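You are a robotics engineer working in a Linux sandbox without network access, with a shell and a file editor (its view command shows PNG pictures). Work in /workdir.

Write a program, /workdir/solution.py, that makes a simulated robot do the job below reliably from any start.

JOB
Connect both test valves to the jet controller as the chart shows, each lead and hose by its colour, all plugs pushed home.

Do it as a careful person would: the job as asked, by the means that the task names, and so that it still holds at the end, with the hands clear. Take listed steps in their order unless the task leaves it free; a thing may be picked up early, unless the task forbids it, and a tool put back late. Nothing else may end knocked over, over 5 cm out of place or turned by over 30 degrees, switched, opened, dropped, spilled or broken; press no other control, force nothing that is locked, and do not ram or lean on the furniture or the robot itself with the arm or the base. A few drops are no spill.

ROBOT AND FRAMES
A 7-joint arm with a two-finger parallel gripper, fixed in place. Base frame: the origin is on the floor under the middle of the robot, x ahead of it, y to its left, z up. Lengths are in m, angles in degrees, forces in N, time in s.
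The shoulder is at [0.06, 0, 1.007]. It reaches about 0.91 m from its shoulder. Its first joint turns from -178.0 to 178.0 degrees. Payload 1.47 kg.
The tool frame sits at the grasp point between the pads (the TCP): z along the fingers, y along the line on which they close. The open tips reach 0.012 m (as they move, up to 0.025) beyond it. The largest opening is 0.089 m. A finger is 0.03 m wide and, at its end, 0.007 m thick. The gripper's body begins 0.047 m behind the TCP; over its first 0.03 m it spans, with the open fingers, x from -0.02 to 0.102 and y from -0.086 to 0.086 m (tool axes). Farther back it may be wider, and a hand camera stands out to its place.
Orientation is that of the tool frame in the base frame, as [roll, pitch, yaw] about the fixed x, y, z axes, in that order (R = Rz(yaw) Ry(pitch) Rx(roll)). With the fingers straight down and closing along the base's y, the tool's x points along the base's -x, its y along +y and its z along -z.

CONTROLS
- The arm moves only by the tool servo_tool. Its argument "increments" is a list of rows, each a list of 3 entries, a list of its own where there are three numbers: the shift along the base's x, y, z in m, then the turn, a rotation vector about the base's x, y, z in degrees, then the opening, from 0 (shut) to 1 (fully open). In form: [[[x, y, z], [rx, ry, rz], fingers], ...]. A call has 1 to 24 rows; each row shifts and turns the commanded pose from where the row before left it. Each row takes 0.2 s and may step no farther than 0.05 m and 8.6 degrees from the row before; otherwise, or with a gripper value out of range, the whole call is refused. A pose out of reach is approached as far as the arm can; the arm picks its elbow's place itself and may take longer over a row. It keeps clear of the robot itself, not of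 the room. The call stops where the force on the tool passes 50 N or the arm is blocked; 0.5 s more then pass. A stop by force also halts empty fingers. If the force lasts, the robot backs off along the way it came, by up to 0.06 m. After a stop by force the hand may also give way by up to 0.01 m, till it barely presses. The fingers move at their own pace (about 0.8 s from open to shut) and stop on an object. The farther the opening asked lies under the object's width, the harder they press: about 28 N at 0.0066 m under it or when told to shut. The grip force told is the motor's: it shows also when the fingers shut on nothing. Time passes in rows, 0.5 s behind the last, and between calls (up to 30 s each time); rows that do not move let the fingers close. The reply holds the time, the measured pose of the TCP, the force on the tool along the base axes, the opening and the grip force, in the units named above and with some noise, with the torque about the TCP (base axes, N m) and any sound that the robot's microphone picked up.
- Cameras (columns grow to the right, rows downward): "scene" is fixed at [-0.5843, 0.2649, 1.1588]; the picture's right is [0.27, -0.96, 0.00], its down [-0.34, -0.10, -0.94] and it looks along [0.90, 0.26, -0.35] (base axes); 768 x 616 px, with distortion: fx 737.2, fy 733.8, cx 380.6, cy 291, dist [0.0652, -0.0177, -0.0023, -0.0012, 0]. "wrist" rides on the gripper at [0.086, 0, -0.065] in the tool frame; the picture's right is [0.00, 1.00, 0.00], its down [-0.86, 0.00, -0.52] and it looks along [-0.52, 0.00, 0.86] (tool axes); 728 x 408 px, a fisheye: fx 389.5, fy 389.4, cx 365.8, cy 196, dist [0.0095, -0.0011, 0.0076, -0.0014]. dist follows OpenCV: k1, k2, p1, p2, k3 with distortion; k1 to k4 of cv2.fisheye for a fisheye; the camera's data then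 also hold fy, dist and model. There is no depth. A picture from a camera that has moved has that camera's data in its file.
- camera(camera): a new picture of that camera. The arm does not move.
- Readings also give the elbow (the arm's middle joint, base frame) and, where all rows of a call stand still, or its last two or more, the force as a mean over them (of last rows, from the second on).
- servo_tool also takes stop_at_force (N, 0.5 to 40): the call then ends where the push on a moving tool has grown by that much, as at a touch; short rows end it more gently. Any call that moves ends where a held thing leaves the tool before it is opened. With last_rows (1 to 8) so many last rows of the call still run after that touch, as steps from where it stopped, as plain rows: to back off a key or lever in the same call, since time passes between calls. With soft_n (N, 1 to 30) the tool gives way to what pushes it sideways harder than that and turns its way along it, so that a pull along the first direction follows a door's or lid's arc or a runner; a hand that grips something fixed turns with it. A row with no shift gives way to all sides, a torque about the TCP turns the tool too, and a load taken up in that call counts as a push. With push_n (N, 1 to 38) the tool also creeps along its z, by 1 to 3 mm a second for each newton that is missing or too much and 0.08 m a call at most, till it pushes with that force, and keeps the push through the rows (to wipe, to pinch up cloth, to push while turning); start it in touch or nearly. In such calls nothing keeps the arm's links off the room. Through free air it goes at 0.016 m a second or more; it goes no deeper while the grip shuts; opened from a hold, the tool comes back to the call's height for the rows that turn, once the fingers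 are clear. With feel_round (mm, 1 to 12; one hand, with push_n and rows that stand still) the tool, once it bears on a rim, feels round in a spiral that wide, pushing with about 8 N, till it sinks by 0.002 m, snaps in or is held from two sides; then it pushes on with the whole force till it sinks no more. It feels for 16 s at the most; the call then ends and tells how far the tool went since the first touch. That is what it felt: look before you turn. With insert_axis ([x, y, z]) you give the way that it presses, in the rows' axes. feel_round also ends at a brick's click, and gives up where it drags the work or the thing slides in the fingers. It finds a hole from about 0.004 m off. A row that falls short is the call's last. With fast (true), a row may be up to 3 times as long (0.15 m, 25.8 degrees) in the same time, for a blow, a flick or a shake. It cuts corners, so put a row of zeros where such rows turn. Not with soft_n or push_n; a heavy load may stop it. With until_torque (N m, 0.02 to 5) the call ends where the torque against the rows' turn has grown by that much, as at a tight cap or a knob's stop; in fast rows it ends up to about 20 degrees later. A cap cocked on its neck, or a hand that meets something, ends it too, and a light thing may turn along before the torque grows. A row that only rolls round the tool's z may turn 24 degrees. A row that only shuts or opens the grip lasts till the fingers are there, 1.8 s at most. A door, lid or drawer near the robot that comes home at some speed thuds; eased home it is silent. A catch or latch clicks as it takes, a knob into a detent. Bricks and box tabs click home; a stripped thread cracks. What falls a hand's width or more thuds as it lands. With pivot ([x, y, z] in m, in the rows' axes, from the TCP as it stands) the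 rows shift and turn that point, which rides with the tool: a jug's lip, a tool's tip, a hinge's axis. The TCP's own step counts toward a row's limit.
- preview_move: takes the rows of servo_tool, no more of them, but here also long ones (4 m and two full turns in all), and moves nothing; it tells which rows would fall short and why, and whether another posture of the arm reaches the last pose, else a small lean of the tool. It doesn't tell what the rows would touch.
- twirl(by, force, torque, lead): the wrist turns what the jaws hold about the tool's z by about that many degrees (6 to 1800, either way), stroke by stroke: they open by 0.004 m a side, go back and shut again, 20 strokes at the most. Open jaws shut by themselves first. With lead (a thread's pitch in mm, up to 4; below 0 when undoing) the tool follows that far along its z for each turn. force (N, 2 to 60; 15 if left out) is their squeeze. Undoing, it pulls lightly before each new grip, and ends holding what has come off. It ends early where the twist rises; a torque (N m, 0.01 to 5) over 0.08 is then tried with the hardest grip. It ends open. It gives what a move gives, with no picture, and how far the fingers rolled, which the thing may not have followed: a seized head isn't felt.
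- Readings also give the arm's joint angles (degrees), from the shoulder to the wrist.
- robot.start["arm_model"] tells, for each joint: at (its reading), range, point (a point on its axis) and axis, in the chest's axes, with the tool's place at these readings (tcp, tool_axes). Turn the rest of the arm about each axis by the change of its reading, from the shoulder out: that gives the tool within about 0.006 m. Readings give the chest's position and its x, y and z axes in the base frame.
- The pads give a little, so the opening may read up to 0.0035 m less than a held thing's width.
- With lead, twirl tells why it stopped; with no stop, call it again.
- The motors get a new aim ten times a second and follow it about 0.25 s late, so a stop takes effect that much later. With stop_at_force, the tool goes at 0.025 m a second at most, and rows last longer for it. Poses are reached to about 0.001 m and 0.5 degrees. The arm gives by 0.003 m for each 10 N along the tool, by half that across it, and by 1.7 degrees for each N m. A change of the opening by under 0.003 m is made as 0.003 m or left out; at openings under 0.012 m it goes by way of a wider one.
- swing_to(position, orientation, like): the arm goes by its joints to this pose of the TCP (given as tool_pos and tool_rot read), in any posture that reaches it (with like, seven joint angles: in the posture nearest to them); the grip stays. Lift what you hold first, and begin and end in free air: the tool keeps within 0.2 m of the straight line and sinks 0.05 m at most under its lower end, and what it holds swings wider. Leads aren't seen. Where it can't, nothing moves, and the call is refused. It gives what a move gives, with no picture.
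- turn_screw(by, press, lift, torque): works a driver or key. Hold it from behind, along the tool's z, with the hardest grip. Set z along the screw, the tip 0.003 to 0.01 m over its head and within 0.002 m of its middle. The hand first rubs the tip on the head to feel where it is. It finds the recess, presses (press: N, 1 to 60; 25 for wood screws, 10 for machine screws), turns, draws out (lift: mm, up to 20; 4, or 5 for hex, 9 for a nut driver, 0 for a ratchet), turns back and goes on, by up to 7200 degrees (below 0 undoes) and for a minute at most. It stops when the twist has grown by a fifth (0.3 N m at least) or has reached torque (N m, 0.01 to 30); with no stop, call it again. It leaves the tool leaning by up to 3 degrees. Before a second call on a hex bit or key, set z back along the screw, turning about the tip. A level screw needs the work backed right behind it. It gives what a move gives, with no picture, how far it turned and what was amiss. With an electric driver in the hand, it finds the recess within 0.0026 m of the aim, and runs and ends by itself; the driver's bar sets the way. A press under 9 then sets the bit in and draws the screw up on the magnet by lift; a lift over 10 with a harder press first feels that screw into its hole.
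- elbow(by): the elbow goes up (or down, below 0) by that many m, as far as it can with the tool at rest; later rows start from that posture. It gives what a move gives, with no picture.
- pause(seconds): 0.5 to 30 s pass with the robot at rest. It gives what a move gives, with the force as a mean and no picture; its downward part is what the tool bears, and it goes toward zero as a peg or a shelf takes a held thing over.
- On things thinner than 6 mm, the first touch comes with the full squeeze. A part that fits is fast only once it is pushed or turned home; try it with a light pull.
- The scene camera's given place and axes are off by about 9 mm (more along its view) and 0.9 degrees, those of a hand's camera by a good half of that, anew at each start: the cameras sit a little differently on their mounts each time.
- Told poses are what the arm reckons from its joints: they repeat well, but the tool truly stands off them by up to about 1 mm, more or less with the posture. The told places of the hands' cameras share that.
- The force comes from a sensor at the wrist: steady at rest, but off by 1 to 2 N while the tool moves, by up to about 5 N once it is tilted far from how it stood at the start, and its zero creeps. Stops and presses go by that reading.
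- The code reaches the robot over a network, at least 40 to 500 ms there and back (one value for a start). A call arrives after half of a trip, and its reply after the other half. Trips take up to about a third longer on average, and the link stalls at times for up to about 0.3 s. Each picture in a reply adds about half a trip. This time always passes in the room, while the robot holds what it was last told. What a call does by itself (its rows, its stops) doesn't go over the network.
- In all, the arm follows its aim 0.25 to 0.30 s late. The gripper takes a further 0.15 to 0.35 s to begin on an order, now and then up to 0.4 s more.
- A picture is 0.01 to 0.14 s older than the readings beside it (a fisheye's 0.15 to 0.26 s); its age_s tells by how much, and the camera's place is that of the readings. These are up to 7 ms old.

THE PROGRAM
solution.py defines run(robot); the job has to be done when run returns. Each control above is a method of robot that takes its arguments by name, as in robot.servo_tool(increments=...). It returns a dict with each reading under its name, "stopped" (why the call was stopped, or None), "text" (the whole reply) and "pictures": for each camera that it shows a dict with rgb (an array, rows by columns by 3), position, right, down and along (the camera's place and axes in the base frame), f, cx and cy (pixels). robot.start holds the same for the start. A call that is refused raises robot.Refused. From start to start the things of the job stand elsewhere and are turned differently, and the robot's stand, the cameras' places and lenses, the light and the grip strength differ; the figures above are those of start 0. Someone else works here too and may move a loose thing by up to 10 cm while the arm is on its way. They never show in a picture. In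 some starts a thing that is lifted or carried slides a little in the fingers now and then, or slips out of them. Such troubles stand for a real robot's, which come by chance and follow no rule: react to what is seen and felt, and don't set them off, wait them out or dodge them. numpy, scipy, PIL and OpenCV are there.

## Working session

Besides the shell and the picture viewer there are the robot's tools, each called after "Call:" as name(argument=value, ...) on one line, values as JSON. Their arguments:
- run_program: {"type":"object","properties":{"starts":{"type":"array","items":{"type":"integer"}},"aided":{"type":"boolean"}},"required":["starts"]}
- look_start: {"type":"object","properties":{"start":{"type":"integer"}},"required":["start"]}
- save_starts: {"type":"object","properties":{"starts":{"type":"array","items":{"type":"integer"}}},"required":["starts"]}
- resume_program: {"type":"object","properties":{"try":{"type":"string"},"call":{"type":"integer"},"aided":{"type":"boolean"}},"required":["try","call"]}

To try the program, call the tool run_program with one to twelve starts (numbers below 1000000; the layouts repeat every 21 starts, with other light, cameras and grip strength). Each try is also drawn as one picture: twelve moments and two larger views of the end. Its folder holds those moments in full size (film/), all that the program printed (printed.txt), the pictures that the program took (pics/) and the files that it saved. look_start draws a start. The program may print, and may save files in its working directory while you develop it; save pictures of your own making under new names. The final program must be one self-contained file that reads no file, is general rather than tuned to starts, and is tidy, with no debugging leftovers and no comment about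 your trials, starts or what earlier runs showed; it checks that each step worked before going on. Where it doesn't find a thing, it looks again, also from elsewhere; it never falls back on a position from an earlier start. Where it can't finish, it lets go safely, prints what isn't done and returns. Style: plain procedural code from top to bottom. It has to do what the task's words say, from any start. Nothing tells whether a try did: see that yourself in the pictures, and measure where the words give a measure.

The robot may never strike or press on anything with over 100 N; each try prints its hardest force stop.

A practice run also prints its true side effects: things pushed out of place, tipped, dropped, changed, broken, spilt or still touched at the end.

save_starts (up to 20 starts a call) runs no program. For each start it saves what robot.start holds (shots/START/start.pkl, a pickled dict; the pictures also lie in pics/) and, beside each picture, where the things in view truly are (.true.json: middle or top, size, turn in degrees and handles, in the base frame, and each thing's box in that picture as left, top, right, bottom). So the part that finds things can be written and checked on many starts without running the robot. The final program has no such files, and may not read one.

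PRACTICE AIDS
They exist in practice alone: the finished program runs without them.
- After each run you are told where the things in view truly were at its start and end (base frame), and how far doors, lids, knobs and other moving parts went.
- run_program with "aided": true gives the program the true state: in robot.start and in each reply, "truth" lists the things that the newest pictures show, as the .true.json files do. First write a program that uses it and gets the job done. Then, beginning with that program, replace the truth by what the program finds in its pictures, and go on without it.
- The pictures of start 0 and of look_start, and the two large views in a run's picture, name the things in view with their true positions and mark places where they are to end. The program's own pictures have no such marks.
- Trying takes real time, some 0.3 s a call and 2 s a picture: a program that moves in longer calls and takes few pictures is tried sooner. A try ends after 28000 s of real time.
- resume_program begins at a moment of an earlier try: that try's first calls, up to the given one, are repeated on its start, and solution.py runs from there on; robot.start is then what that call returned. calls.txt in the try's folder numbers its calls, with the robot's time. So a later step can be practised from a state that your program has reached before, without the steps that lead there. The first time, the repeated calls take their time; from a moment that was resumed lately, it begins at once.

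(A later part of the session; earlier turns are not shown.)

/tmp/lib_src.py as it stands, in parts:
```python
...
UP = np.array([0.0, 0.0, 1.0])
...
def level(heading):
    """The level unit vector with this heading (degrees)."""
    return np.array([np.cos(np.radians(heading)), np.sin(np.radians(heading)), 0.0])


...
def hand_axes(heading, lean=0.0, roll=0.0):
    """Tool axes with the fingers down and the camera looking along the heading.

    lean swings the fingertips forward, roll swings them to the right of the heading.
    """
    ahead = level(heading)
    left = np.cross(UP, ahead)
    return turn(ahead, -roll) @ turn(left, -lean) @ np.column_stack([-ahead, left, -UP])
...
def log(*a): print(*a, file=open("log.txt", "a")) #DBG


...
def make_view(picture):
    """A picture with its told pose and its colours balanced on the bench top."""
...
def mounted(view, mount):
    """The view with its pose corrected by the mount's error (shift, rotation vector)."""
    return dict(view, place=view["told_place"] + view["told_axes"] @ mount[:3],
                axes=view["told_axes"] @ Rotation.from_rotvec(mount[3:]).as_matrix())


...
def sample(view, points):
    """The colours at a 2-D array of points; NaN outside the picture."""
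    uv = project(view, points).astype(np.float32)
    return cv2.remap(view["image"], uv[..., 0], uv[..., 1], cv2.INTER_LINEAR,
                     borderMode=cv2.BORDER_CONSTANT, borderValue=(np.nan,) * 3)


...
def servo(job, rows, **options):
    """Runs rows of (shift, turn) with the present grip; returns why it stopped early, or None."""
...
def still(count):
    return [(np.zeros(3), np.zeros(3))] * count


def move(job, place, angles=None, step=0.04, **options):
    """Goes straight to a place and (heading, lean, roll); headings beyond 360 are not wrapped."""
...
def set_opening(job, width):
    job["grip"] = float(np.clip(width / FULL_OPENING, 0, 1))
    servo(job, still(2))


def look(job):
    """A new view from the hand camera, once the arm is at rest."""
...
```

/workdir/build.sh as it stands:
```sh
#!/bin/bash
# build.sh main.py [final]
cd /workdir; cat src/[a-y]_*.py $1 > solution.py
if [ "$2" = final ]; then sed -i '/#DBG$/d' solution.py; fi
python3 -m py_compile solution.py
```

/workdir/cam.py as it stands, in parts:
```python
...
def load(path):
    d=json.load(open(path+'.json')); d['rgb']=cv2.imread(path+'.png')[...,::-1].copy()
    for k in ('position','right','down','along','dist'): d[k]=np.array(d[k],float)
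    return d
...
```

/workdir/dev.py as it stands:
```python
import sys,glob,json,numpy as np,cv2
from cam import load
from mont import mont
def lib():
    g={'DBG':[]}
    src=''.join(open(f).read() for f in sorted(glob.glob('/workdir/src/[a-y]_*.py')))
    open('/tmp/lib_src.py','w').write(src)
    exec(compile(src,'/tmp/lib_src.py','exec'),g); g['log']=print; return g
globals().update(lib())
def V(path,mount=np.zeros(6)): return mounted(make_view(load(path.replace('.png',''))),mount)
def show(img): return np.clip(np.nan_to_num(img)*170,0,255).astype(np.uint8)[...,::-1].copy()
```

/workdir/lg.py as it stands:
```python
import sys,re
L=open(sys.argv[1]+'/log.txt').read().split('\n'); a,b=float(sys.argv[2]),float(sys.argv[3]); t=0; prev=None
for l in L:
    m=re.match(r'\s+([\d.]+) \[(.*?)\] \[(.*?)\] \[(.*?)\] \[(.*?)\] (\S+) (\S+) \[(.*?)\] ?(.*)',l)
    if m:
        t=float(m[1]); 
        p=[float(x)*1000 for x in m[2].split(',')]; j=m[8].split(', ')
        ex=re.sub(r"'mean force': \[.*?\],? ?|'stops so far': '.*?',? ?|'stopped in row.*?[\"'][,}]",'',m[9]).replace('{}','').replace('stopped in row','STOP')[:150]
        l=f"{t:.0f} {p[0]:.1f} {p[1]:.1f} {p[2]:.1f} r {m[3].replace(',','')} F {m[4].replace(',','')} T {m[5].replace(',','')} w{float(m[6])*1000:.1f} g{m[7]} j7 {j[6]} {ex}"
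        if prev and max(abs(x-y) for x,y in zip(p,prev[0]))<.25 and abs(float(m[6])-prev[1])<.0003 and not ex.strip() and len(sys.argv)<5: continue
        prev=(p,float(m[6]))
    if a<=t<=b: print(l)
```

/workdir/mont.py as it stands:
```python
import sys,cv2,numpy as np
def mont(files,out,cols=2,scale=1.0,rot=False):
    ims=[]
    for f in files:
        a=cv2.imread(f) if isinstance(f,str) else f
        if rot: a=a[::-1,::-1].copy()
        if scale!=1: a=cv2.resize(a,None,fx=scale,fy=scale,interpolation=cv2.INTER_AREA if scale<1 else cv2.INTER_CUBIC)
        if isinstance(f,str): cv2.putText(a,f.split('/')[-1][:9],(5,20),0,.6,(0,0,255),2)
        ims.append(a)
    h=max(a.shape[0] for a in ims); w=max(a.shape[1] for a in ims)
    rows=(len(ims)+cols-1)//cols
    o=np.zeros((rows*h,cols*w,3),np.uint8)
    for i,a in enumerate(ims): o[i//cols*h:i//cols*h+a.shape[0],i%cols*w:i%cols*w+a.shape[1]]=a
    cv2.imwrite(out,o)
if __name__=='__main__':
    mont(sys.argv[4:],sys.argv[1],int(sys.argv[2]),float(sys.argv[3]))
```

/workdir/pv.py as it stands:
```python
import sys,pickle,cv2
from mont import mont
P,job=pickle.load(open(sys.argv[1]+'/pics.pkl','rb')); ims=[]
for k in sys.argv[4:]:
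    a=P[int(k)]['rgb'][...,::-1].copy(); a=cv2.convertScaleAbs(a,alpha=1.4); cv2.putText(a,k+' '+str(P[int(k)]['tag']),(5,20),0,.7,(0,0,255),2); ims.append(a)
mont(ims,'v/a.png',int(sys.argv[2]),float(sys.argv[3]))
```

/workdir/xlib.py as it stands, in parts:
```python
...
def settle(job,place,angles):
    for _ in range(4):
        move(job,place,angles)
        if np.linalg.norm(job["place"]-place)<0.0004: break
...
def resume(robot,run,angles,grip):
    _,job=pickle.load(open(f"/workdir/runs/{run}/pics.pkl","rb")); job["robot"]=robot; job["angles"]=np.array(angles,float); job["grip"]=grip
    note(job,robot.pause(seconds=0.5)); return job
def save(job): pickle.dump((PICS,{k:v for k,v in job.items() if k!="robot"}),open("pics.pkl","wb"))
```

View /workdir/v/a.png

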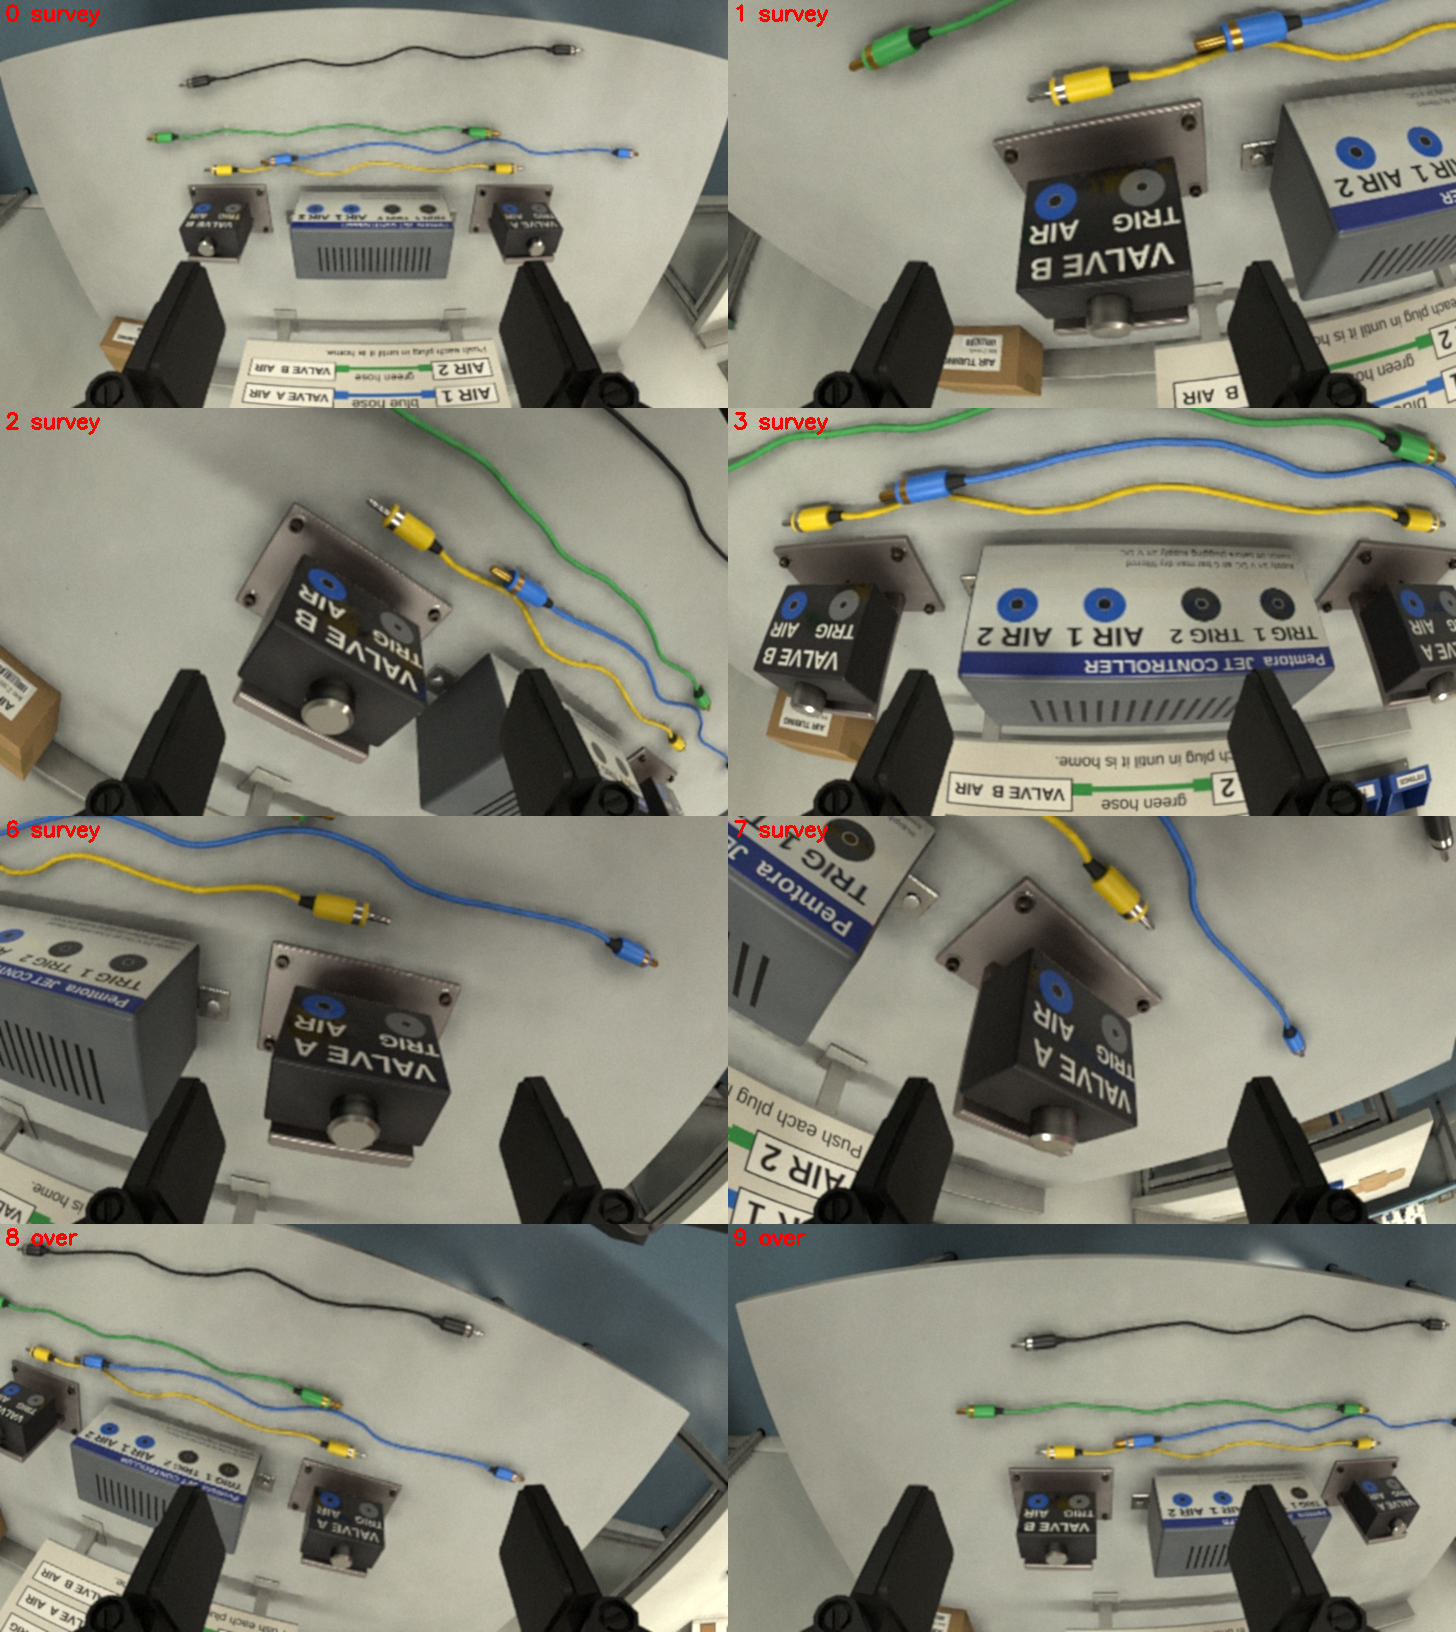

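```bash
cd /workdir; cat > t6.py <<'E'
from dev import *
import pickle
P,job=pickle.load(open('runs/005_start0/pics.pkl','rb')); print(job['row'],job['mount'])
o=job['row']['origins'][1]
def view(k): return mounted(make_view(P[k]),job['mount'])
ims=[]
def grid(img,x0,y0,res,sx=1,sy=1):
    img=cv2.convertScaleAbs(img,alpha=1.5)
    h,w=img.shape[:2]
    for i in range(0,w,int(round(.02/res))):
        cv2.line(img,(i,0),(i,8),(0,0,255),1); cv2.putText(img,'%d'%round((x0+sx*i*res)*1000),(i+1,18),0,.33,(0,0,255))
    for j in range(0,h,int(round(.01/res))):
        cv2.line(img,(0,j),(w,j),(0,255,255),1) if 0 else None
        cv2.line(img,(0,j),(8,j),(0,0,255),1); cv2.putText(img,'%d'%round((y0+sy*j*res)*1000),(9,j+4),0,.33,(0,0,255))
    return img
res=.0004
for k,x0 in((1,.10),(3,-.14),(7,-.32)):
    xs=x0+np.arange(0,.28,res); zs=.13-np.arange(0,.14,res)
    pts=np.stack([o[0]+xs[None,:]+0*zs[:,None],o[1]+0*xs[None,:]+0*zs[:,None],.74+zs[:,None]+0*xs[None,:]],-1)
    ims.append(grid(show(sample(view(k),pts)),x0,.13,res,1,-1))
for k,x0,z in((2,.10,.746),(0,-.14,.83),(6,-.32,.84)):
    xs=x0+np.arange(0,.28,res); ys=.11-np.arange(0,.14,res)
    pts=np.stack([o[0]+xs[None,:]+0*ys[:,None],o[1]+0*xs[None,:]+ys[:,None],z+0*ys[:,None]+0*xs[None,:]],-1)
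    ims.append(grid(show(sample(view(k),pts)),x0,.11,res,1,-1))
mont([ims[i] for i in (0,3,1,4,2,5)],'v/a.png',2,1.0)
E
python3 t6.py
```

```text
{'heading': np.float64(90.00221457357164), 'origins': array([[0.24995658, 0.58404833, 0.78445639],
       [0.2498327 , 0.58416541, 0.78428205],
       [0.24961451, 0.58440494, 0.78418526]])} [ 0.00158667  0.00252327 -0.00099028 -0.00669793  0.00023046  0.00292286]
```

View /workdir/v/a.png

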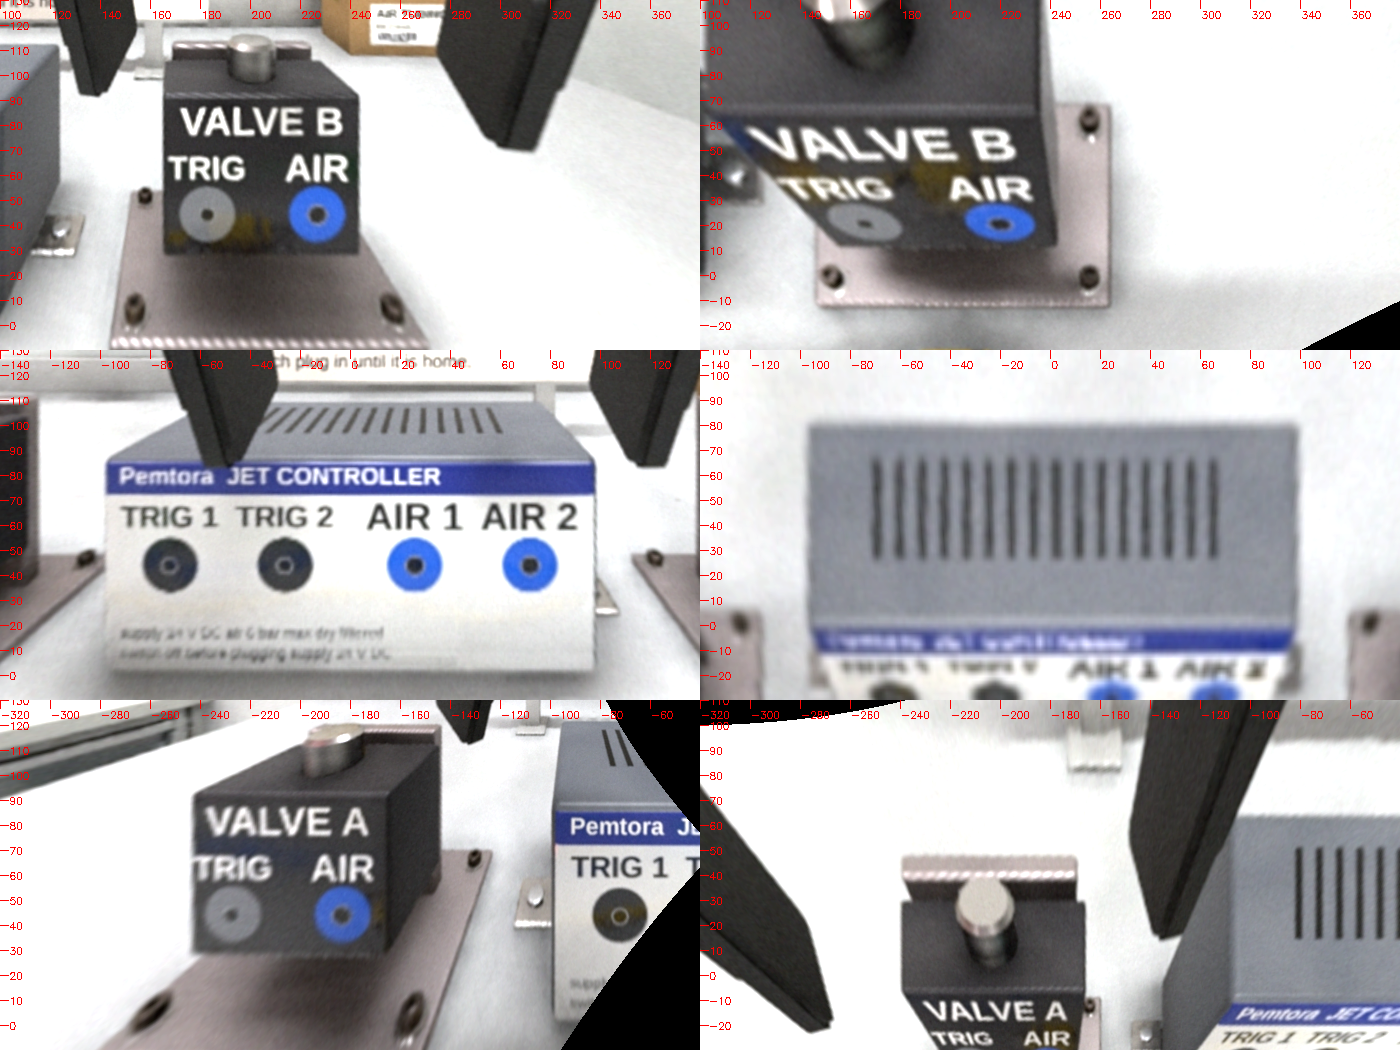

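View /workdir/runs/002_start20/pics/000_scene.png

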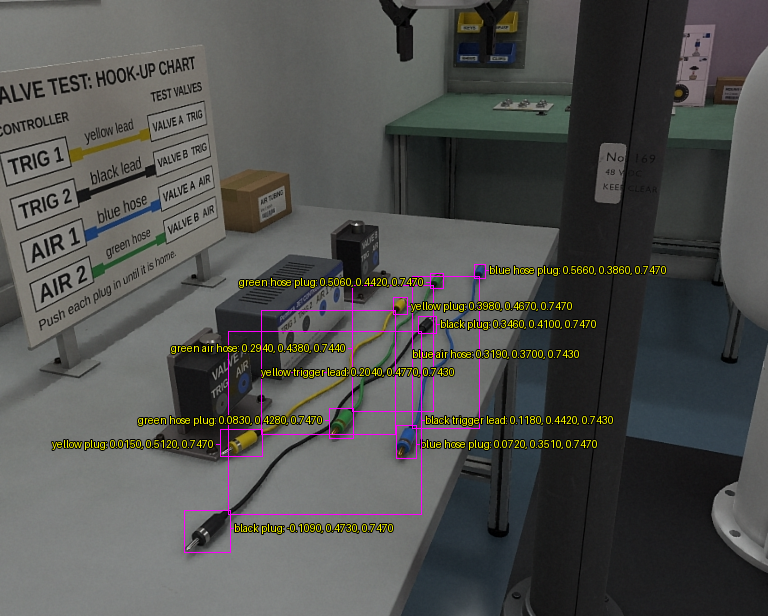

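```bash
cd /workdir; cat x2.py; tail -n 32 runs/006_start0/calls.txt | cut -c1-160; head -3 runs/008_start0/calls.txt | cut -c1-200; head -5 runs/008_start0/log.txt | cut -c1-400; python3 lg.py runs/008_start0 0 1000 | head -40
```

```text
def true_plugs(job,col):
    out=[]
    cab=[t for t in job["truth"] if col in t["name"] and "plug" not in t["name"]][0]
    for t in job["truth"]:
        if "plug" in t["name"] and col in t["name"]:
            c=np.array(t["centre"]); e=min(np.array(cab["corners"]),key=lambda e:np.linalg.norm(e-c))
            h=t["yaw"]-90
            if level(h)@(c-e)<0: h+=180
            az=np.degrees(np.arctan2(c[1],c[0]-.06))
            out.append((c+level(h)*.012,az+180+wrap(h-az-180)))
    return sorted(out,key=lambda p:p[1])
def settle(job,place,angles):
    for _ in range(4):
        move(job,place,angles)
        if np.linalg.norm(job["place"]-place)<0.0004: break
def scene(job): job["robot"].camera(camera="scene")
def do(job,plug,name):
    front,h=plug; a=level(h); g=front-a*.021; g[2]=0.765
    set_opening(job,0.03)
    move(job,g+0.1*UP,(h,0,0)); move(job,g+0.035*UP); job["tag"]="pre"; look(job)
    move(job,g+0.006*UP); move(job,g-0.003*UP,step=0.002,stop_at_force=3); z=job["place"][2]
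    move(job,job["place"]+0.001*UP); look(job)
    set_opening(job,0); servo(job,still(3)); job["tag"]="held"; look(job)
    beyond=job["place"][2]-(z-0.0245+0.007)
    move(job,job["place"]+0.08*UP,step=0.02); look(job); scene(job)
    S=socket_places(job["row"])[name]; n=level(job["row"]["heading"])
    roll=roll_to_reach(job,S-n*.021,job["row"]["heading"],0,beyond); ang=(job["row"]["heading"],0,roll)
    P=S-n*.021-hand_axes(*ang)[:,2]*beyond
    move(job,P-n*0.09+0.05*UP,ang,step=0.02); look(job); scene(job)
    move(job,P-n*0.045,ang,step=0.02); job["tag"]="near"; look(job)
    settle(job,P-n*0.018,ang); look(job)
    log("target",P)
    for k in range(9):
        st=servo(job,[(n*0.0025,np.zeros(3))]+still(2))
        if abs(job["reply"]["ft_force"][1])>30: break
    look(job)
    return P,n
def run(robot):
    job=begin(robot)
    try:
        job["tag"]="survey"
        find_sockets(job)
        move(job,np.array([0.25,0.38,1.1]),(90,0,0)); look(job)
        for col in ("yellow","green"):
          for i in (0,1):
            job["tag"]="over"; move(job,np.array([0.25,0.38,1.0]),(90,0,0)); look(job); scene(job)
            pl=[p for p in true_plugs(job,col) if p[0][2]<0.77][0]
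            P,n=do(job,pl,CHART[col][1-i])
            servo(job,[(-n*0.001,np.zeros(3))]*3+still(2))
            set_opening(job,0.026); servo(job,still(3)); move(job,job["place"]-job["axes"][:,2]*0.04); look(job); scene(job)
            move(job,job["place"]+0.06*UP)
    finally:
        pickle.dump((PICS,{k:v for k,v in job.items() if k!="robot"}),open("pics.pkl","wb"))
213 220.2 s camera
214 223.1 s servo_tool
215 224.1 s pause
216 224.2 s camera
217 224.3 s camera
218 225.7 s servo_tool
219 226.8 s pause
220 226.8 s camera
221 227.8 s servo_tool
222 228.6 s servo_tool
223 229.4 s servo_tool
224 230.4 s pause
225 230.5 s camera
226 231.7 s servo_tool
227 232.9 s servo_tool
228 234.1 s servo_tool
229 235.3 s servo_tool
230 236.5 s servo_tool
231 237.7 s servo_tool
232 238.9 s servo_tool
233 240.1 s servo_tool
234 241.2 s servo_tool
235 242.3 s pause
236 242.4 s camera
237 244.0 s servo_tool
238 246.2 s servo_tool
239 247.4 s servo_tool
240 248.5 s servo_tool
241 249.5 s pause
242 249.6 s camera
243 249.7 s camera
244 250.7 s servo_tool
1 5.4 s servo_tool
2 8.4 s servo_tool
3 9.4 s pause
   231.6 [0.3216, 0.5454, 0.8035] [-179.7, 0.0, -90.1] [-0.2, -0.2, 0.0] [0.04, -0.01, 0.01] 0.0137 28.0 [95.4, 44.0, -39.3, 92.2, 32.0, 55.4, 135.5]  {'mean force': [-0.14, -0.21, -0.05], 'stops so far': '2, the hardest at 74 N'}
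   233.2 [0.3216, 0.5528, 0.8037] [-179.8, -0.1, -90.1] [-0.8, -3.3, 1.5] [0.05, -0.03, 0.03] 0.0137 27.6 [94.7, 45.2, -38.9, 89.9, 32.0, 56.5, 136.1]  {'mean force': [-0.71, -3.16, 1.33], 'stops so far': '2, the hardest at 74 N'}
   234.4 [0.3217, 0.5532, 0.8035] [-179.9, 0.1, -90.2] [-0.9, -5.2, 2.0] [-0.02, -0.02, 0.03] 0.0137 27.9 [94.5, 45.2, -38.7, 89.9, 32.2, 56.4, 136.0]  {'mean force': [-0.91, -5.29, 2.12], 'stops so far': '2, the hardest at 74 N'}
   235.6 [0.3219, 0.5533, 0.8037] [-180.0, -0.2, -89.8] [-0.2, -5.6, 1.2] [-0.02, -0.01, 0.0] 0.0137 28.1 [94.3, 45.4, -38.7, 89.4, 31.9, 56.9, 135.9]  {'mean force': [-0.29, -5.57, 1.19], 'stops so far': '2, the hardest at 74 N'}
   236.8 [0.322, 0.5538, 0.8036] [179.8, -0.2, -89.9] [-0.7, -7.7, 1.6] [-0.03, -0.01, 0.02] 0.0137 27.8 [94.2, 45.5, -38.6, 89.2, 32.1, 57.1, 136.0]  {'mean force': [-0.7, -7.48, 1.45], 'stops so far': '2, the hardest at 74 N'}
232 321.6 545.4 803.5 r -179.7 0.0 -90.1 F -0.2 -0.2 0.0 T 0.04 -0.01 0.01 w13.7 g28.0 j7 135.5  
233 321.6 552.8 803.7 r -179.8 -0.1 -90.1 F -0.8 -3.3 1.5 T 0.05 -0.03 0.03 w13.7 g27.6 j7 136.1  
234 321.7 553.2 803.5 r -179.9 0.1 -90.2 F -0.9 -5.2 2.0 T -0.02 -0.02 0.03 w13.7 g27.9 j7 136.0  
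237 322.0 553.8 803.6 r 179.8 -0.2 -89.9 F -0.7 -7.7 1.6 T -0.03 -0.01 0.02 w13.7 g27.8 j7 136.0  
238 321.9 554.6 803.5 r -180.0 -0.1 -90.0 F -1.8 -9.1 2.0 T -0.04 0.03 0.06 w13.7 g28.6 j7 136.1  
239 321.9 557.5 803.6 r -179.9 0.0 -90.0 F -0.4 -6.2 0.8 T -0.03 -0.01 0.01 w13.7 g27.8 j7 136.4  
243 322.1 558.0 803.6 r 179.7 -0.1 -89.9 F -0.6 -11.1 1.2 T -0.12 -0.01 0.02 w13.7 g28.0 j7 136.1  
245 321.9 558.2 803.3 r 179.7 0.1 -90.0 F -2.7 -15.5 3.1 T -0.14 -0.02 0.08 w13.7 g28.0 j7 136.2  
246 321.7 558.6 803.6 r -179.7 -0.4 -90.1 F -2.2 -16.9 2.5 T -0.22 0.05 0.08 w13.7 g27.8 j7 136.8  
249 321.6 559.0 803.5 r -179.9 -0.3 -90.3 F -1.9 -19.7 3.4 T -0.23 0.03 0.07 w13.7 g27.7 j7 136.9  
250 321.7 559.3 803.5 r 180.0 -0.3 -90.3 F -1.5 -22.2 3.0 T -0.29 0.03 0.05 w13.7 g27.8 j7 136.9  
251 322.2 559.5 803.5 r 179.8 -0.3 -89.7 F -1.9 -22.8 3.0 T -0.27 0.0 0.07 w13.7 g28.1 j7 136.3  
252 321.8 559.4 803.3 r 179.9 0.1 -90.2 F -1.9 -23.8 1.7 T -0.33 0.01 0.06 w13.7 g28.0 j7 136.7  
254 321.7 559.7 803.4 r 179.9 -0.1 -90.3 F -2.3 -27.5 3.2 T -0.34 0.0 0.06 w13.7 g28.2 j7 136.9  
256 322.0 564.0 803.5 r 179.9 0.3 -89.8 F 0.4 -21.9 -0.6 T -0.3 -0.01 -0.03 w13.7 g28.0 j7 136.5  {'heard': 'snap', }
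259 321.9 564.3 803.5 r 180.0 -0.2 -90.1 F -1.9 -28.1 1.1 T -0.28 0.0 0.08 w13.7 g27.1 j7 137.2  
PIC 0 near
[([0.322, 0.573, 0.785], 180.0, 90)]
268 321.8 564.2 803.2 r -179.9 0.4 -89.9 F 3.5 -10.0 -4.3 T -0.36 -0.06 -0.12 w13.7 g28.0 j7 136.7  
278 321.8 564.3 803.6 r 179.9 -0.1 -90.1 F 2.9 11.8 -4.0 T 0.19 -0.08 -0.07 w13.7 g28.0 j7 137.1  
281 321.8 564.0 803.4 r 180.0 0.2 -90.0 F 3.4 16.8 -5.0 T 0.23 -0.08 -0.09 w13.7 g27.6 j7 136.8  
282 322.1 562.0 803.2 r 179.9 0.3 -89.9 F 2.7 16.0 -3.5 T 0.26 -0.04 -0.07 w13.7 g28.0 j7 136.5  
283 322.1 561.5 803.1 r 179.9 0.4 -89.9 F 2.8 16.2 -2.4 T 0.28 -0.06 -0.08 w13.7 g28.3 j7 136.4  
284 322.0 555.3 803.5 r -179.9 -0.4 -89.7 F -1.4 4.8 2.4 T 0.22 0.03 0.05 w13.7 g27.8 j7 136.5  
PIC 1 near
[([0.322, 0.564, 0.785], -180.0, 89)]
```

```bash
cd /workdir; cat > x4.py <<'E'
def tp(job):
    look(job); log([ (t["centre"],t["yaw"],t["tilt"]) for t in job["truth"] if t["name"]=="green hose plug" and t["centre"][2]>.77])
def back(job,n,R0,y):
    for k in range(30):
        F=np.array(job["reply"].get("mean force",job["reply"]["ft_force"])); lat=F-n*(F@n)
        rv=Rotation.from_matrix(R0@job["axes"].T).as_rotvec(degrees=True)
        st=servo(job,[(-n*0.003+lat*0.00015,rv*0.7)]+still(2))
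        if job["place"][1]<y or F[1]>28: break
def run(robot):
    job=resume(robot,"006_start0",(90,0,0),0.0); n=level(90); R0=hand_axes(90)
    p0=job["place"].copy()
    for off,N in (((0.003,0,0.0015),12),((-0.001,0,-0.0035),34)):
        log("TRY",off,N)
        move(job,p0+n*0.003+off,(90,0,0))
        servo(job,still(3),push_n=N,feel_round=6,insert_axis=list(n)); log(job["reply"]["text"])
        tp(job)
        if N==12:
            for M in (22,34):
                servo(job,still(12),push_n=M,insert_axis=list(n),soft_n=2); log(job["reply"]["text"])
                tp(job)
        back(job,n,R0,0.547)
    save(job)
E
cat xlib.py x4.py > /tmp/m.py; ./build.sh /tmp/m.py
```

```text
(no output)
```

Call:
resume_program(try="006_start0", call=225, aided=true)

```text
start 0: the program ran to its end; ended at 284 s after 36 calls; force stops 0; side effects: green hose a is still touched; picture: runs/009_start0/film.png
truly, at the start (base frame, m): blue air hose middle [0.123, 0.517, 0.743]; blue hose plug middle [-0.125, 0.514, 0.747], turned 90.0 degrees; blue hose plug middle [0.371, 0.534, 0.747], turned 97.0 degrees; black trigger lead middle [0.239, 0.401, 0.743]; black plug middle [0.011, 0.377, 0.747], turned 96.0 degrees; black plug middle [0.469, 0.422, 0.747], turned 96.0 degrees; green air hose middle [0.323, 0.494, 0.743]; green hose plug middle [0.111, 0.493, 0.747], turned 88.0 degrees; green hose plug middle [0.536, 0.496, 0.747], turned -90.0 degrees; yellow trigger lead middle [0.261, 0.548, 0.743]; yellow plug middle [0.067, 0.544, 0.747], turned 91.0 degrees; yellow plug middle [0.455, 0.547, 0.747], turned 91.0 degrees
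truly, at the end (base frame, m): blue air hose middle [0.123, 0.517, 0.743]; blue hose plug middle [-0.125, 0.514, 0.747], turned 89.0 degrees; blue hose plug middle [0.371, 0.533, 0.747], turned 97.0 degrees; black trigger lead middle [0.239, 0.401, 0.743]; black plug middle [0.011, 0.377, 0.747], turned 96.0 degrees; black plug middle [0.469, 0.422, 0.747], turned 96.0 degrees; green air hose middle [0.364, 0.463, 0.757]; green hose plug middle [0.324, 0.549, 0.782], turned -180.0 degrees; green hose plug middle [0.532, 0.496, 0.747], turned -95.0 degrees; yellow trigger lead middle [0.261, 0.547, 0.743]; yellow plug middle [0.067, 0.543, 0.747], turned 90.0 degrees; yellow plug middle [0.456, 0.544, 0.747], turned -91.0 degrees
```

```bash
cd /workdir; grep -v '^   ' runs/009_start0/log.txt | cut -c1-900;  python3 lg.py runs/009_start0 0 1000 | grep '^[0-9]' | cut -c1-260
```

```text
TRY (0.003, 0, 0.0015) 12
t: 237.3
tool_pos: [0.322, 0.5578, 0.8043]
tool_rot: [179.8, -1.5, -90.0]
ft_force: [0.3, -0.9, -0.1]
mean force: [-0.5, -7.16, 0.51]
wrist_torque: [0.07, -0.02, 0.01]
grip_width: 0.0137
gripper_force: 27.3
joint angles: [93.4, 46.8, -38.3, 86.3, 31.1, 59.5, 137.2]
elbow: [0.0782, 0.2428, 1.178]
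joints allow a turn about the tool's z of: [50.0, -350.0]
the tool went since the first touch: [-0.0031, 0.0078, 0.0002]
chest position: [0.0, -0.0, 1.0069]
chest axes: [[1.0, 0.0, 0.0], [0.0, 1.0, 0.0], [0.0, 0.0, 1.0]]
stops so far: 2, the hardest at 74 N
stopped in row 3: it sank and bears again, or is held from two sides; the commanded pose is now the measured one
PIC 0 near
[([0.322, 0.566, 0.786], 180.0, 88)]
t: 241.4
tool_pos: [0.3222, 0.5601, 0.8044]
tool_rot: [179.2, -3.8, -90.0]
ft_force: [0.1, -20.4, 0.1]
mean force: [-2.4, -19.05, 2.41]
wrist_torque: [-0.09, -0.07, 0.04]
grip_width: 0.0137
gripper_force: 27.8
joint angles: [92.1, 48.9, -37.9, 82.0, 30.0, 63.6, 138.6]
elbow: [0.083, 0.2489, 1.168]
joints allow a turn about the tool's z of: [40.0, -350.0]
chest position: [0.0, -0.0004, 1.0069]
chest axes: [[1.0, 0.0, 0.0], [0.0, 1.0, 0.0005], [0.0, -0.0005, 1.0]]
stops so far: 2, the hardest at 74 N
PIC 1 near
[([0.322, 0.567, 0.786], 180.0, 88)]
t: 245.6
tool_pos: [0.3224, 0.5673, 0.8037]
tool_rot: [178.9, -5.9, -89.9]
ft_force: [-0.8, -32.4, -0.4]
mean force: [-2.17, -30.95, 1.66]
wrist_torque: [-0.31, 0.01, 0.08]
grip_width: 0.0137
gripper_force: 28.0
joint angles: [90.4, 51.8, -37.3, 76.4, 29.2, 67.7, 140.2]
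elbow: [0.09, 0.256, 1.1551]
joints allow a turn about the tool's z of: [40.0, -350.0]
chest position: [-0.0, -0.001, 1.007]
chest axes: [[1.0, 0.0, 0.0001], [0.0, 1.0, 0.0009], [-0.0001, -0.0009, 1.0]]
heard: snap
stops so far: 2, the hardest at 74 N
PIC 2 near
[([0.322, 0.573, 0.785], 180.0, 89)]
TRY (-0.001, 0, -0.0035) 34
t: 274.1
tool_pos: [0.3223, 0.565, 0.8045]
tool_rot: [179.0, -10.1, -90.2]
ft_force: [-0.9, -3.5, 1.0]
mean force: [-1.12, -12.4, 0.32]
wrist_torque: [0.04, -0.07, 0.04]
grip_width: 0.0137
gripper_force: 27.6
joint angles: [88.4, 54.1, -35.9, 70.6, 25.9, 73.5, 143.0]
elbow: [0.0982, 0.2611, 1.144]
joints allow a turn about the tool's z of: [40.0, -350.0]
the tool went since the first touch: [0.0006, 0.0128, 0.0053]
chest position: [0.0001, -0.0, 1.0071]
chest axes: [[1.0, 0.0001, 0.0], [-0.0001, 1.0, 0.0001], [0.0, -0.0001, 1.0]]
stops so far: 2, the hardest at 74 N
stopped in row 3: it sank and bears again, or is held from two sides; the commanded pose is now the measured one
PIC 3 near
[([0.322, 0.566, 0.786], 179.0, 87)]
232 321.5 545.1 804.0 r -179.7 0.0 -90.1 F -0.1 -0.1 0.0 T 0.02 -0.01 0.0 w13.7 g27.3 j7 135.5  
232 324.8 547.4 805.0 r 179.8 -0.2 -90.1 F -0.3 -0.3 -0.3 T 0.04 -0.04 0.0 w13.7 g27.3 j7 135.3  
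237 322.0 557.8 804.3 r 179.8 -1.5 -90.0 F 0.3 -0.9 -0.1 T 0.07 -0.02 0.01 w13.7 g27.3 j7 137.2 STOP 3: it sank and bears again, or is held from two sides; the commanded pose i {'the tool went since the first touch': [-0.0031, 0.0078, 0.0002], 
241 322.2 560.1 804.4 r 179.2 -3.8 -90.0 F 0.1 -20.4 0.1 T -0.09 -0.07 0.04 w13.7 g27.8 j7 138.6  
246 322.4 567.3 803.7 r 178.9 -5.9 -89.9 F -0.8 -32.4 -0.4 T -0.31 0.01 0.08 w13.7 g28.0 j7 140.2  {'heard': 'snap', }
248 322.0 566.1 802.6 r 179.9 -3.1 -90.3 F 1.1 -25.4 -2.9 T -0.66 -0.05 0.01 w13.7 g28.2 j7 139.4  
249 322.0 565.7 802.5 r -180.0 -0.6 -89.9 F 2.0 -20.7 -3.5 T -0.61 -0.08 -0.07 w13.7 g27.8 j7 137.6  
253 321.7 565.5 802.8 r 180.0 0.5 -90.0 F 4.8 -4.3 -6.6 T -0.25 -0.12 -0.12 w13.7 g27.6 j7 137.1  
259 321.9 562.8 802.8 r 179.8 0.2 -90.0 F 4.9 15.6 -6.2 T 0.12 -0.13 -0.15 w13.7 g28.2 j7 137.0  
260 322.4 553.0 802.4 r 179.6 -0.7 -89.8 F -0.8 -1.1 1.4 T 0.08 0.01 0.02 w13.7 g27.8 j7 136.5  {'heard': 'pop', }
261 322.0 549.9 801.5 r -180.0 -0.1 -89.8 F -0.2 -0.5 -0.2 T 0.09 -0.03 0.0 w13.7 g27.9 j7 136.1  
262 321.8 547.0 801.8 r -180.0 -0.1 -89.8 F -0.1 -0.1 -0.1 T 0.03 -0.01 0.0 w13.7 g27.5 j7 135.9  
263 322.3 544.3 801.9 r 179.9 -0.1 -89.8 F -0.1 -0.1 -0.1 T 0.03 -0.01 0.02 w13.7 g27.9 j7 135.7  
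264 320.3 548.1 800.3 r -180.0 -0.1 -90.3 F -0.2 -0.3 -0.2 T 0.04 -0.03 0.01 w13.7 g27.7 j7 136.6  
274 322.3 565.0 804.5 r 179.0 -10.1 -90.2 F -0.9 -3.5 1.0 T 0.04 -0.07 0.04 w13.7 g27.6 j7 143.0 STOP 3: it sank and bears again, or is held from two sides; the commanded pose i {'the tool went since the first touch': [0.0006, 0.0128, 0.0053], 
276 322.0 562.7 802.0 r 179.9 -3.3 -89.9 F 1.1 2.4 -3.9 T -0.24 -0.08 -0.01 w13.7 g27.9 j7 139.5  
278 321.9 561.9 802.2 r 179.9 -0.9 -89.9 F 2.6 7.6 -4.8 T -0.2 -0.16 -0.07 w13.7 g27.4 j7 138.1  
279 321.9 561.5 802.3 r -180.0 0.0 -89.9 F 3.0 11.2 -4.8 T -0.11 -0.12 -0.09 w13.7 g28.0 j7 137.6  
281 321.9 561.1 802.3 r -179.9 0.8 -90.0 F 3.9 21.2 -7.3 T 0.13 -0.12 -0.07 w13.7 g28.0 j7 137.3  
282 324.0 547.6 800.1 r 179.6 -0.9 -90.5 F 0.0 -0.1 0.2 T 0.04 0.0 0.0 w13.7 g27.2 j7 137.3  
284 323.9 543.9 800.1 r 179.9 -0.3 -90.0 F 0.0 -0.1 -0.2 T 0.02 0.01 0.0 w13.7 g27.9 j7 136.5  
```

```bash
cd /workdir; cat > x4.py <<'E'
def tp(job):
    look(job); log([ (t["centre"],t["yaw"],t["tilt"]) for t in job["truth"] if t["name"]=="green hose plug" and t["centre"][2]>.77])
def run(robot):
    job=resume(robot,"006_start0",(90,0,0),0.0); n=level(90); R0=hand_axes(90)
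    p0=job["place"].copy()
    move(job,p0+n*0.003,(90,0,0))
    servo(job,still(3),push_n=10,feel_round=6,insert_axis=list(n))
    tp(job)
    set_opening(job,0.022); tp(job)
    settle(job,job["place"]-n*0.027-0.003*UP,(90,0,0)); tp(job)
    set_opening(job,0.0); servo(job,still(3)); tp(job)
    w=job["reply"]["grip_width"]
    set_opening(job,w+0.003); servo(job,still(3)); tp(job)
    for k in range(25):
        F=np.array(job["reply"]["mean force"]); lat=F-n*(F@n)
        rv=Rotation.from_matrix(R0@job["axes"].T).as_rotvec(degrees=True)
        st=servo(job,[(n*0.002+lat*0.00015,rv*0.7)]+still(2))
        if abs(job["reply"]["ft_force"][1])>40: break
    tp(job)
    servo(job,[(-n*0.004,np.zeros(3))]*4+still(2)); tp(job)
    set_opening(job,0.022); move(job,job["place"]+0.04*UP); tp(job)
    save(job)
E
cat xlib.py x4.py > /tmp/m.py; ./build.sh /tmp/m.py
```

```text
(no output)
```

Call:
resume_program(try="006_start0", call=225, aided=true)

```text
start 0: the program ran to its end; ended at 285 s after 44 calls; force stops 0; side effects: none; picture: runs/010_start0/film.png
truly, at the start (base frame, m): blue air hose middle [0.123, 0.517, 0.743]; blue hose plug middle [-0.125, 0.514, 0.747], turned 90.0 degrees; blue hose plug middle [0.371, 0.534, 0.747], turned 97.0 degrees; black trigger lead middle [0.239, 0.401, 0.743]; black plug middle [0.011, 0.377, 0.747], turned 96.0 degrees; black plug middle [0.469, 0.422, 0.747], turned 96.0 degrees; green air hose middle [0.323, 0.494, 0.743]; green hose plug middle [0.111, 0.493, 0.747], turned 88.0 degrees; green hose plug middle [0.536, 0.496, 0.747], turned -90.0 degrees; yellow trigger lead middle [0.261, 0.548, 0.743]; yellow plug middle [0.067, 0.544, 0.747], turned 91.0 degrees; yellow plug middle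 [0.455, 0.547, 0.747], turned 91.0 degrees
truly, at the end (base frame, m): blue air hose middle [0.123, 0.517, 0.743]; blue hose plug middle [-0.125, 0.514, 0.747], turned 89.0 degrees; blue hose plug middle [0.371, 0.533, 0.747], turned 97.0 degrees; black trigger lead middle [0.239, 0.401, 0.743]; black plug middle [0.011, 0.377, 0.747], turned 96.0 degrees; black plug middle [0.469, 0.422, 0.747], turned 96.0 degrees; green air hose middle [0.365, 0.473, 0.759]; green hose plug middle [0.322, 0.573, 0.785], turned -179.0 degrees; green hose plug middle [0.532, 0.497, 0.747], turned -96.0 degrees; yellow trigger lead middle [0.261, 0.547, 0.743]; yellow plug middle [0.067, 0.543, 0.747], turned 90.0 degrees; yellow plug middle [0.456, 0.544, 0.747], turned -91.0 degrees
```

```bash
cd /workdir; python3 lg.py runs/010_start0 0 1000 | cut -c1-200; python3 pv.py runs/010_start0 2 1.0 0 1 2 3 5 7
```

```text
232 321.5 545.1 804.0 r -179.7 0.0 -90.1 F -0.1 -0.1 -0.1 T 0.04 -0.01 0.01 w13.7 g27.3 j7 135.5  
232 321.9 547.9 803.9 r 179.6 0.4 -89.6 F -0.5 -0.2 -0.2 T 0.05 -0.06 0.0 w13.7 g27.3 j7 134.7  
246 322.5 558.9 804.4 r 178.1 -2.7 -90.2 F -0.5 -1.5 -0.3 T 0.07 -0.04 0.0 w13.7 g27.3 j7 137.7 STOP 3: it sank and bears again, or is held from two sides; the commanded pose i {'the tool went since t
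PIC 0 near
[([0.322, 0.567, 0.786], 180.0, 88)]
248 322.5 558.9 804.4 r 178.1 -2.6 -90.1 F -0.2 -0.4 -0.3 T 0.06 -0.03 0.01 w22.4 g0.1 j7 137.7  
PIC 1 near
[([0.322, 0.567, 0.786], 180.0, 89)]
250 322.0 532.3 801.1 r -179.9 0.0 -90.1 F -0.4 0.2 0.0 T 0.01 -0.04 0.0 w22.4 g0.2 j7 135.0  
251 322.9 532.1 801.5 r -179.9 -0.1 -90.1 F 0.0 -0.1 0.0 T 0.02 -0.01 0.0 w22.4 g0.0 j7 135.1  
253 322.4 531.4 801.1 r 179.5 0.3 -89.6 F -0.1 -0.5 0.1 T 0.09 -0.02 0.0 w22.4 g0.1 j7 134.0  
PIC 2 near
[([0.322, 0.567, 0.786], 180.0, 89)]
255 322.7 531.2 800.9 r 179.5 0.3 -89.7 F -0.1 -0.2 0.1 T 0.07 -0.04 -0.02 w7.2 g27.6 j7 134.0  
PIC 3 near
[([0.322, 0.567, 0.786], -180.0, 89)]
259 322.6 531.3 801.0 r 179.5 0.3 -89.7 F -0.1 -0.3 0.0 T 0.07 -0.03 0.01 w9.9 g0.1 j7 134.0  
PIC 4 near
[([0.322, 0.567, 0.786], -180.0, 89)]
263 322.8 533.0 801.3 r -179.9 0.0 -90.1 F -0.3 -0.2 -0.1 T 0.06 -0.05 0.02 w9.9 g0.0 j7 135.1  
264 322.0 534.2 800.9 r -179.9 -0.1 -90.1 F -0.5 -2.4 -0.2 T 0.02 -0.07 0.02 w9.9 g0.0 j7 135.3  
265 322.4 534.3 800.6 r 179.9 -0.3 -89.7 F 0.0 -5.9 -0.3 T -0.07 -0.04 0.02 w9.9 g0.1 j7 134.9  
266 323.2 534.9 799.9 r 179.8 -0.5 -89.8 F -0.7 -10.0 0.3 T -0.09 -0.01 0.05 w9.9 g0.3 j7 135.0  
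269 323.2 534.7 799.5 r 179.8 -0.3 -90.1 F -2.1 -17.4 2.8 T -0.2 0.03 0.11 w9.9 g0.2 j7 135.2  
271 323.2 534.8 799.1 r 180.0 -0.4 -90.1 F -2.6 -23.7 2.8 T -0.26 0.02 0.13 w9.9 g0.5 j7 135.4  
275 323.8 535.5 798.6 r 179.8 -0.3 -89.6 F -4.6 -34.9 5.7 T -0.39 0.02 0.28 w10.6 g2.0 j7 134.7  
276 323.4 535.6 798.6 r -179.7 -0.4 -89.9 F -4.3 -37.5 5.4 T -0.42 0.05 0.28 w10.6 g1.5 j7 135.4  
278 323.4 535.3 798.7 r -179.9 -0.5 -90.3 F -4.3 -40.2 4.9 T -0.47 0.01 0.29 w10.3 g1.9 j7 135.8  
PIC 5 near
[([0.323, 0.567, 0.784], -178.0, 93)]
280 319.5 539.3 804.8 r -179.3 1.9 -90.1 F 1.9 -3.1 -1.5 T -0.06 -0.07 -0.04 w10.3 g1.1 j7 135.2  {'heard': 'snap', }
PIC 6 near
[([0.322, 0.573, 0.785], 178.0, 89)]
282 316.4 539.6 804.2 r -179.7 2.1 -89.6 F -1.8 -3.7 -1.4 T -0.06 0.07 0.0 w22.0 g0.2 j7 134.6  
283 317.6 540.7 845.8 r -179.8 0.3 -90.0 F -0.5 0.0 -0.2 T 0.02 -0.06 0.01 w22.4 g0.0 j7 137.8  
284 318.1 540.8 845.9 r -179.8 0.3 -90.1 F -0.3 -0.1 -0.1 T 0.04 -0.05 0.0 w22.4 g0.1 j7 137.8  
PIC 7 near
[([0.322, 0.573, 0.785], -179.0, 89)]
```

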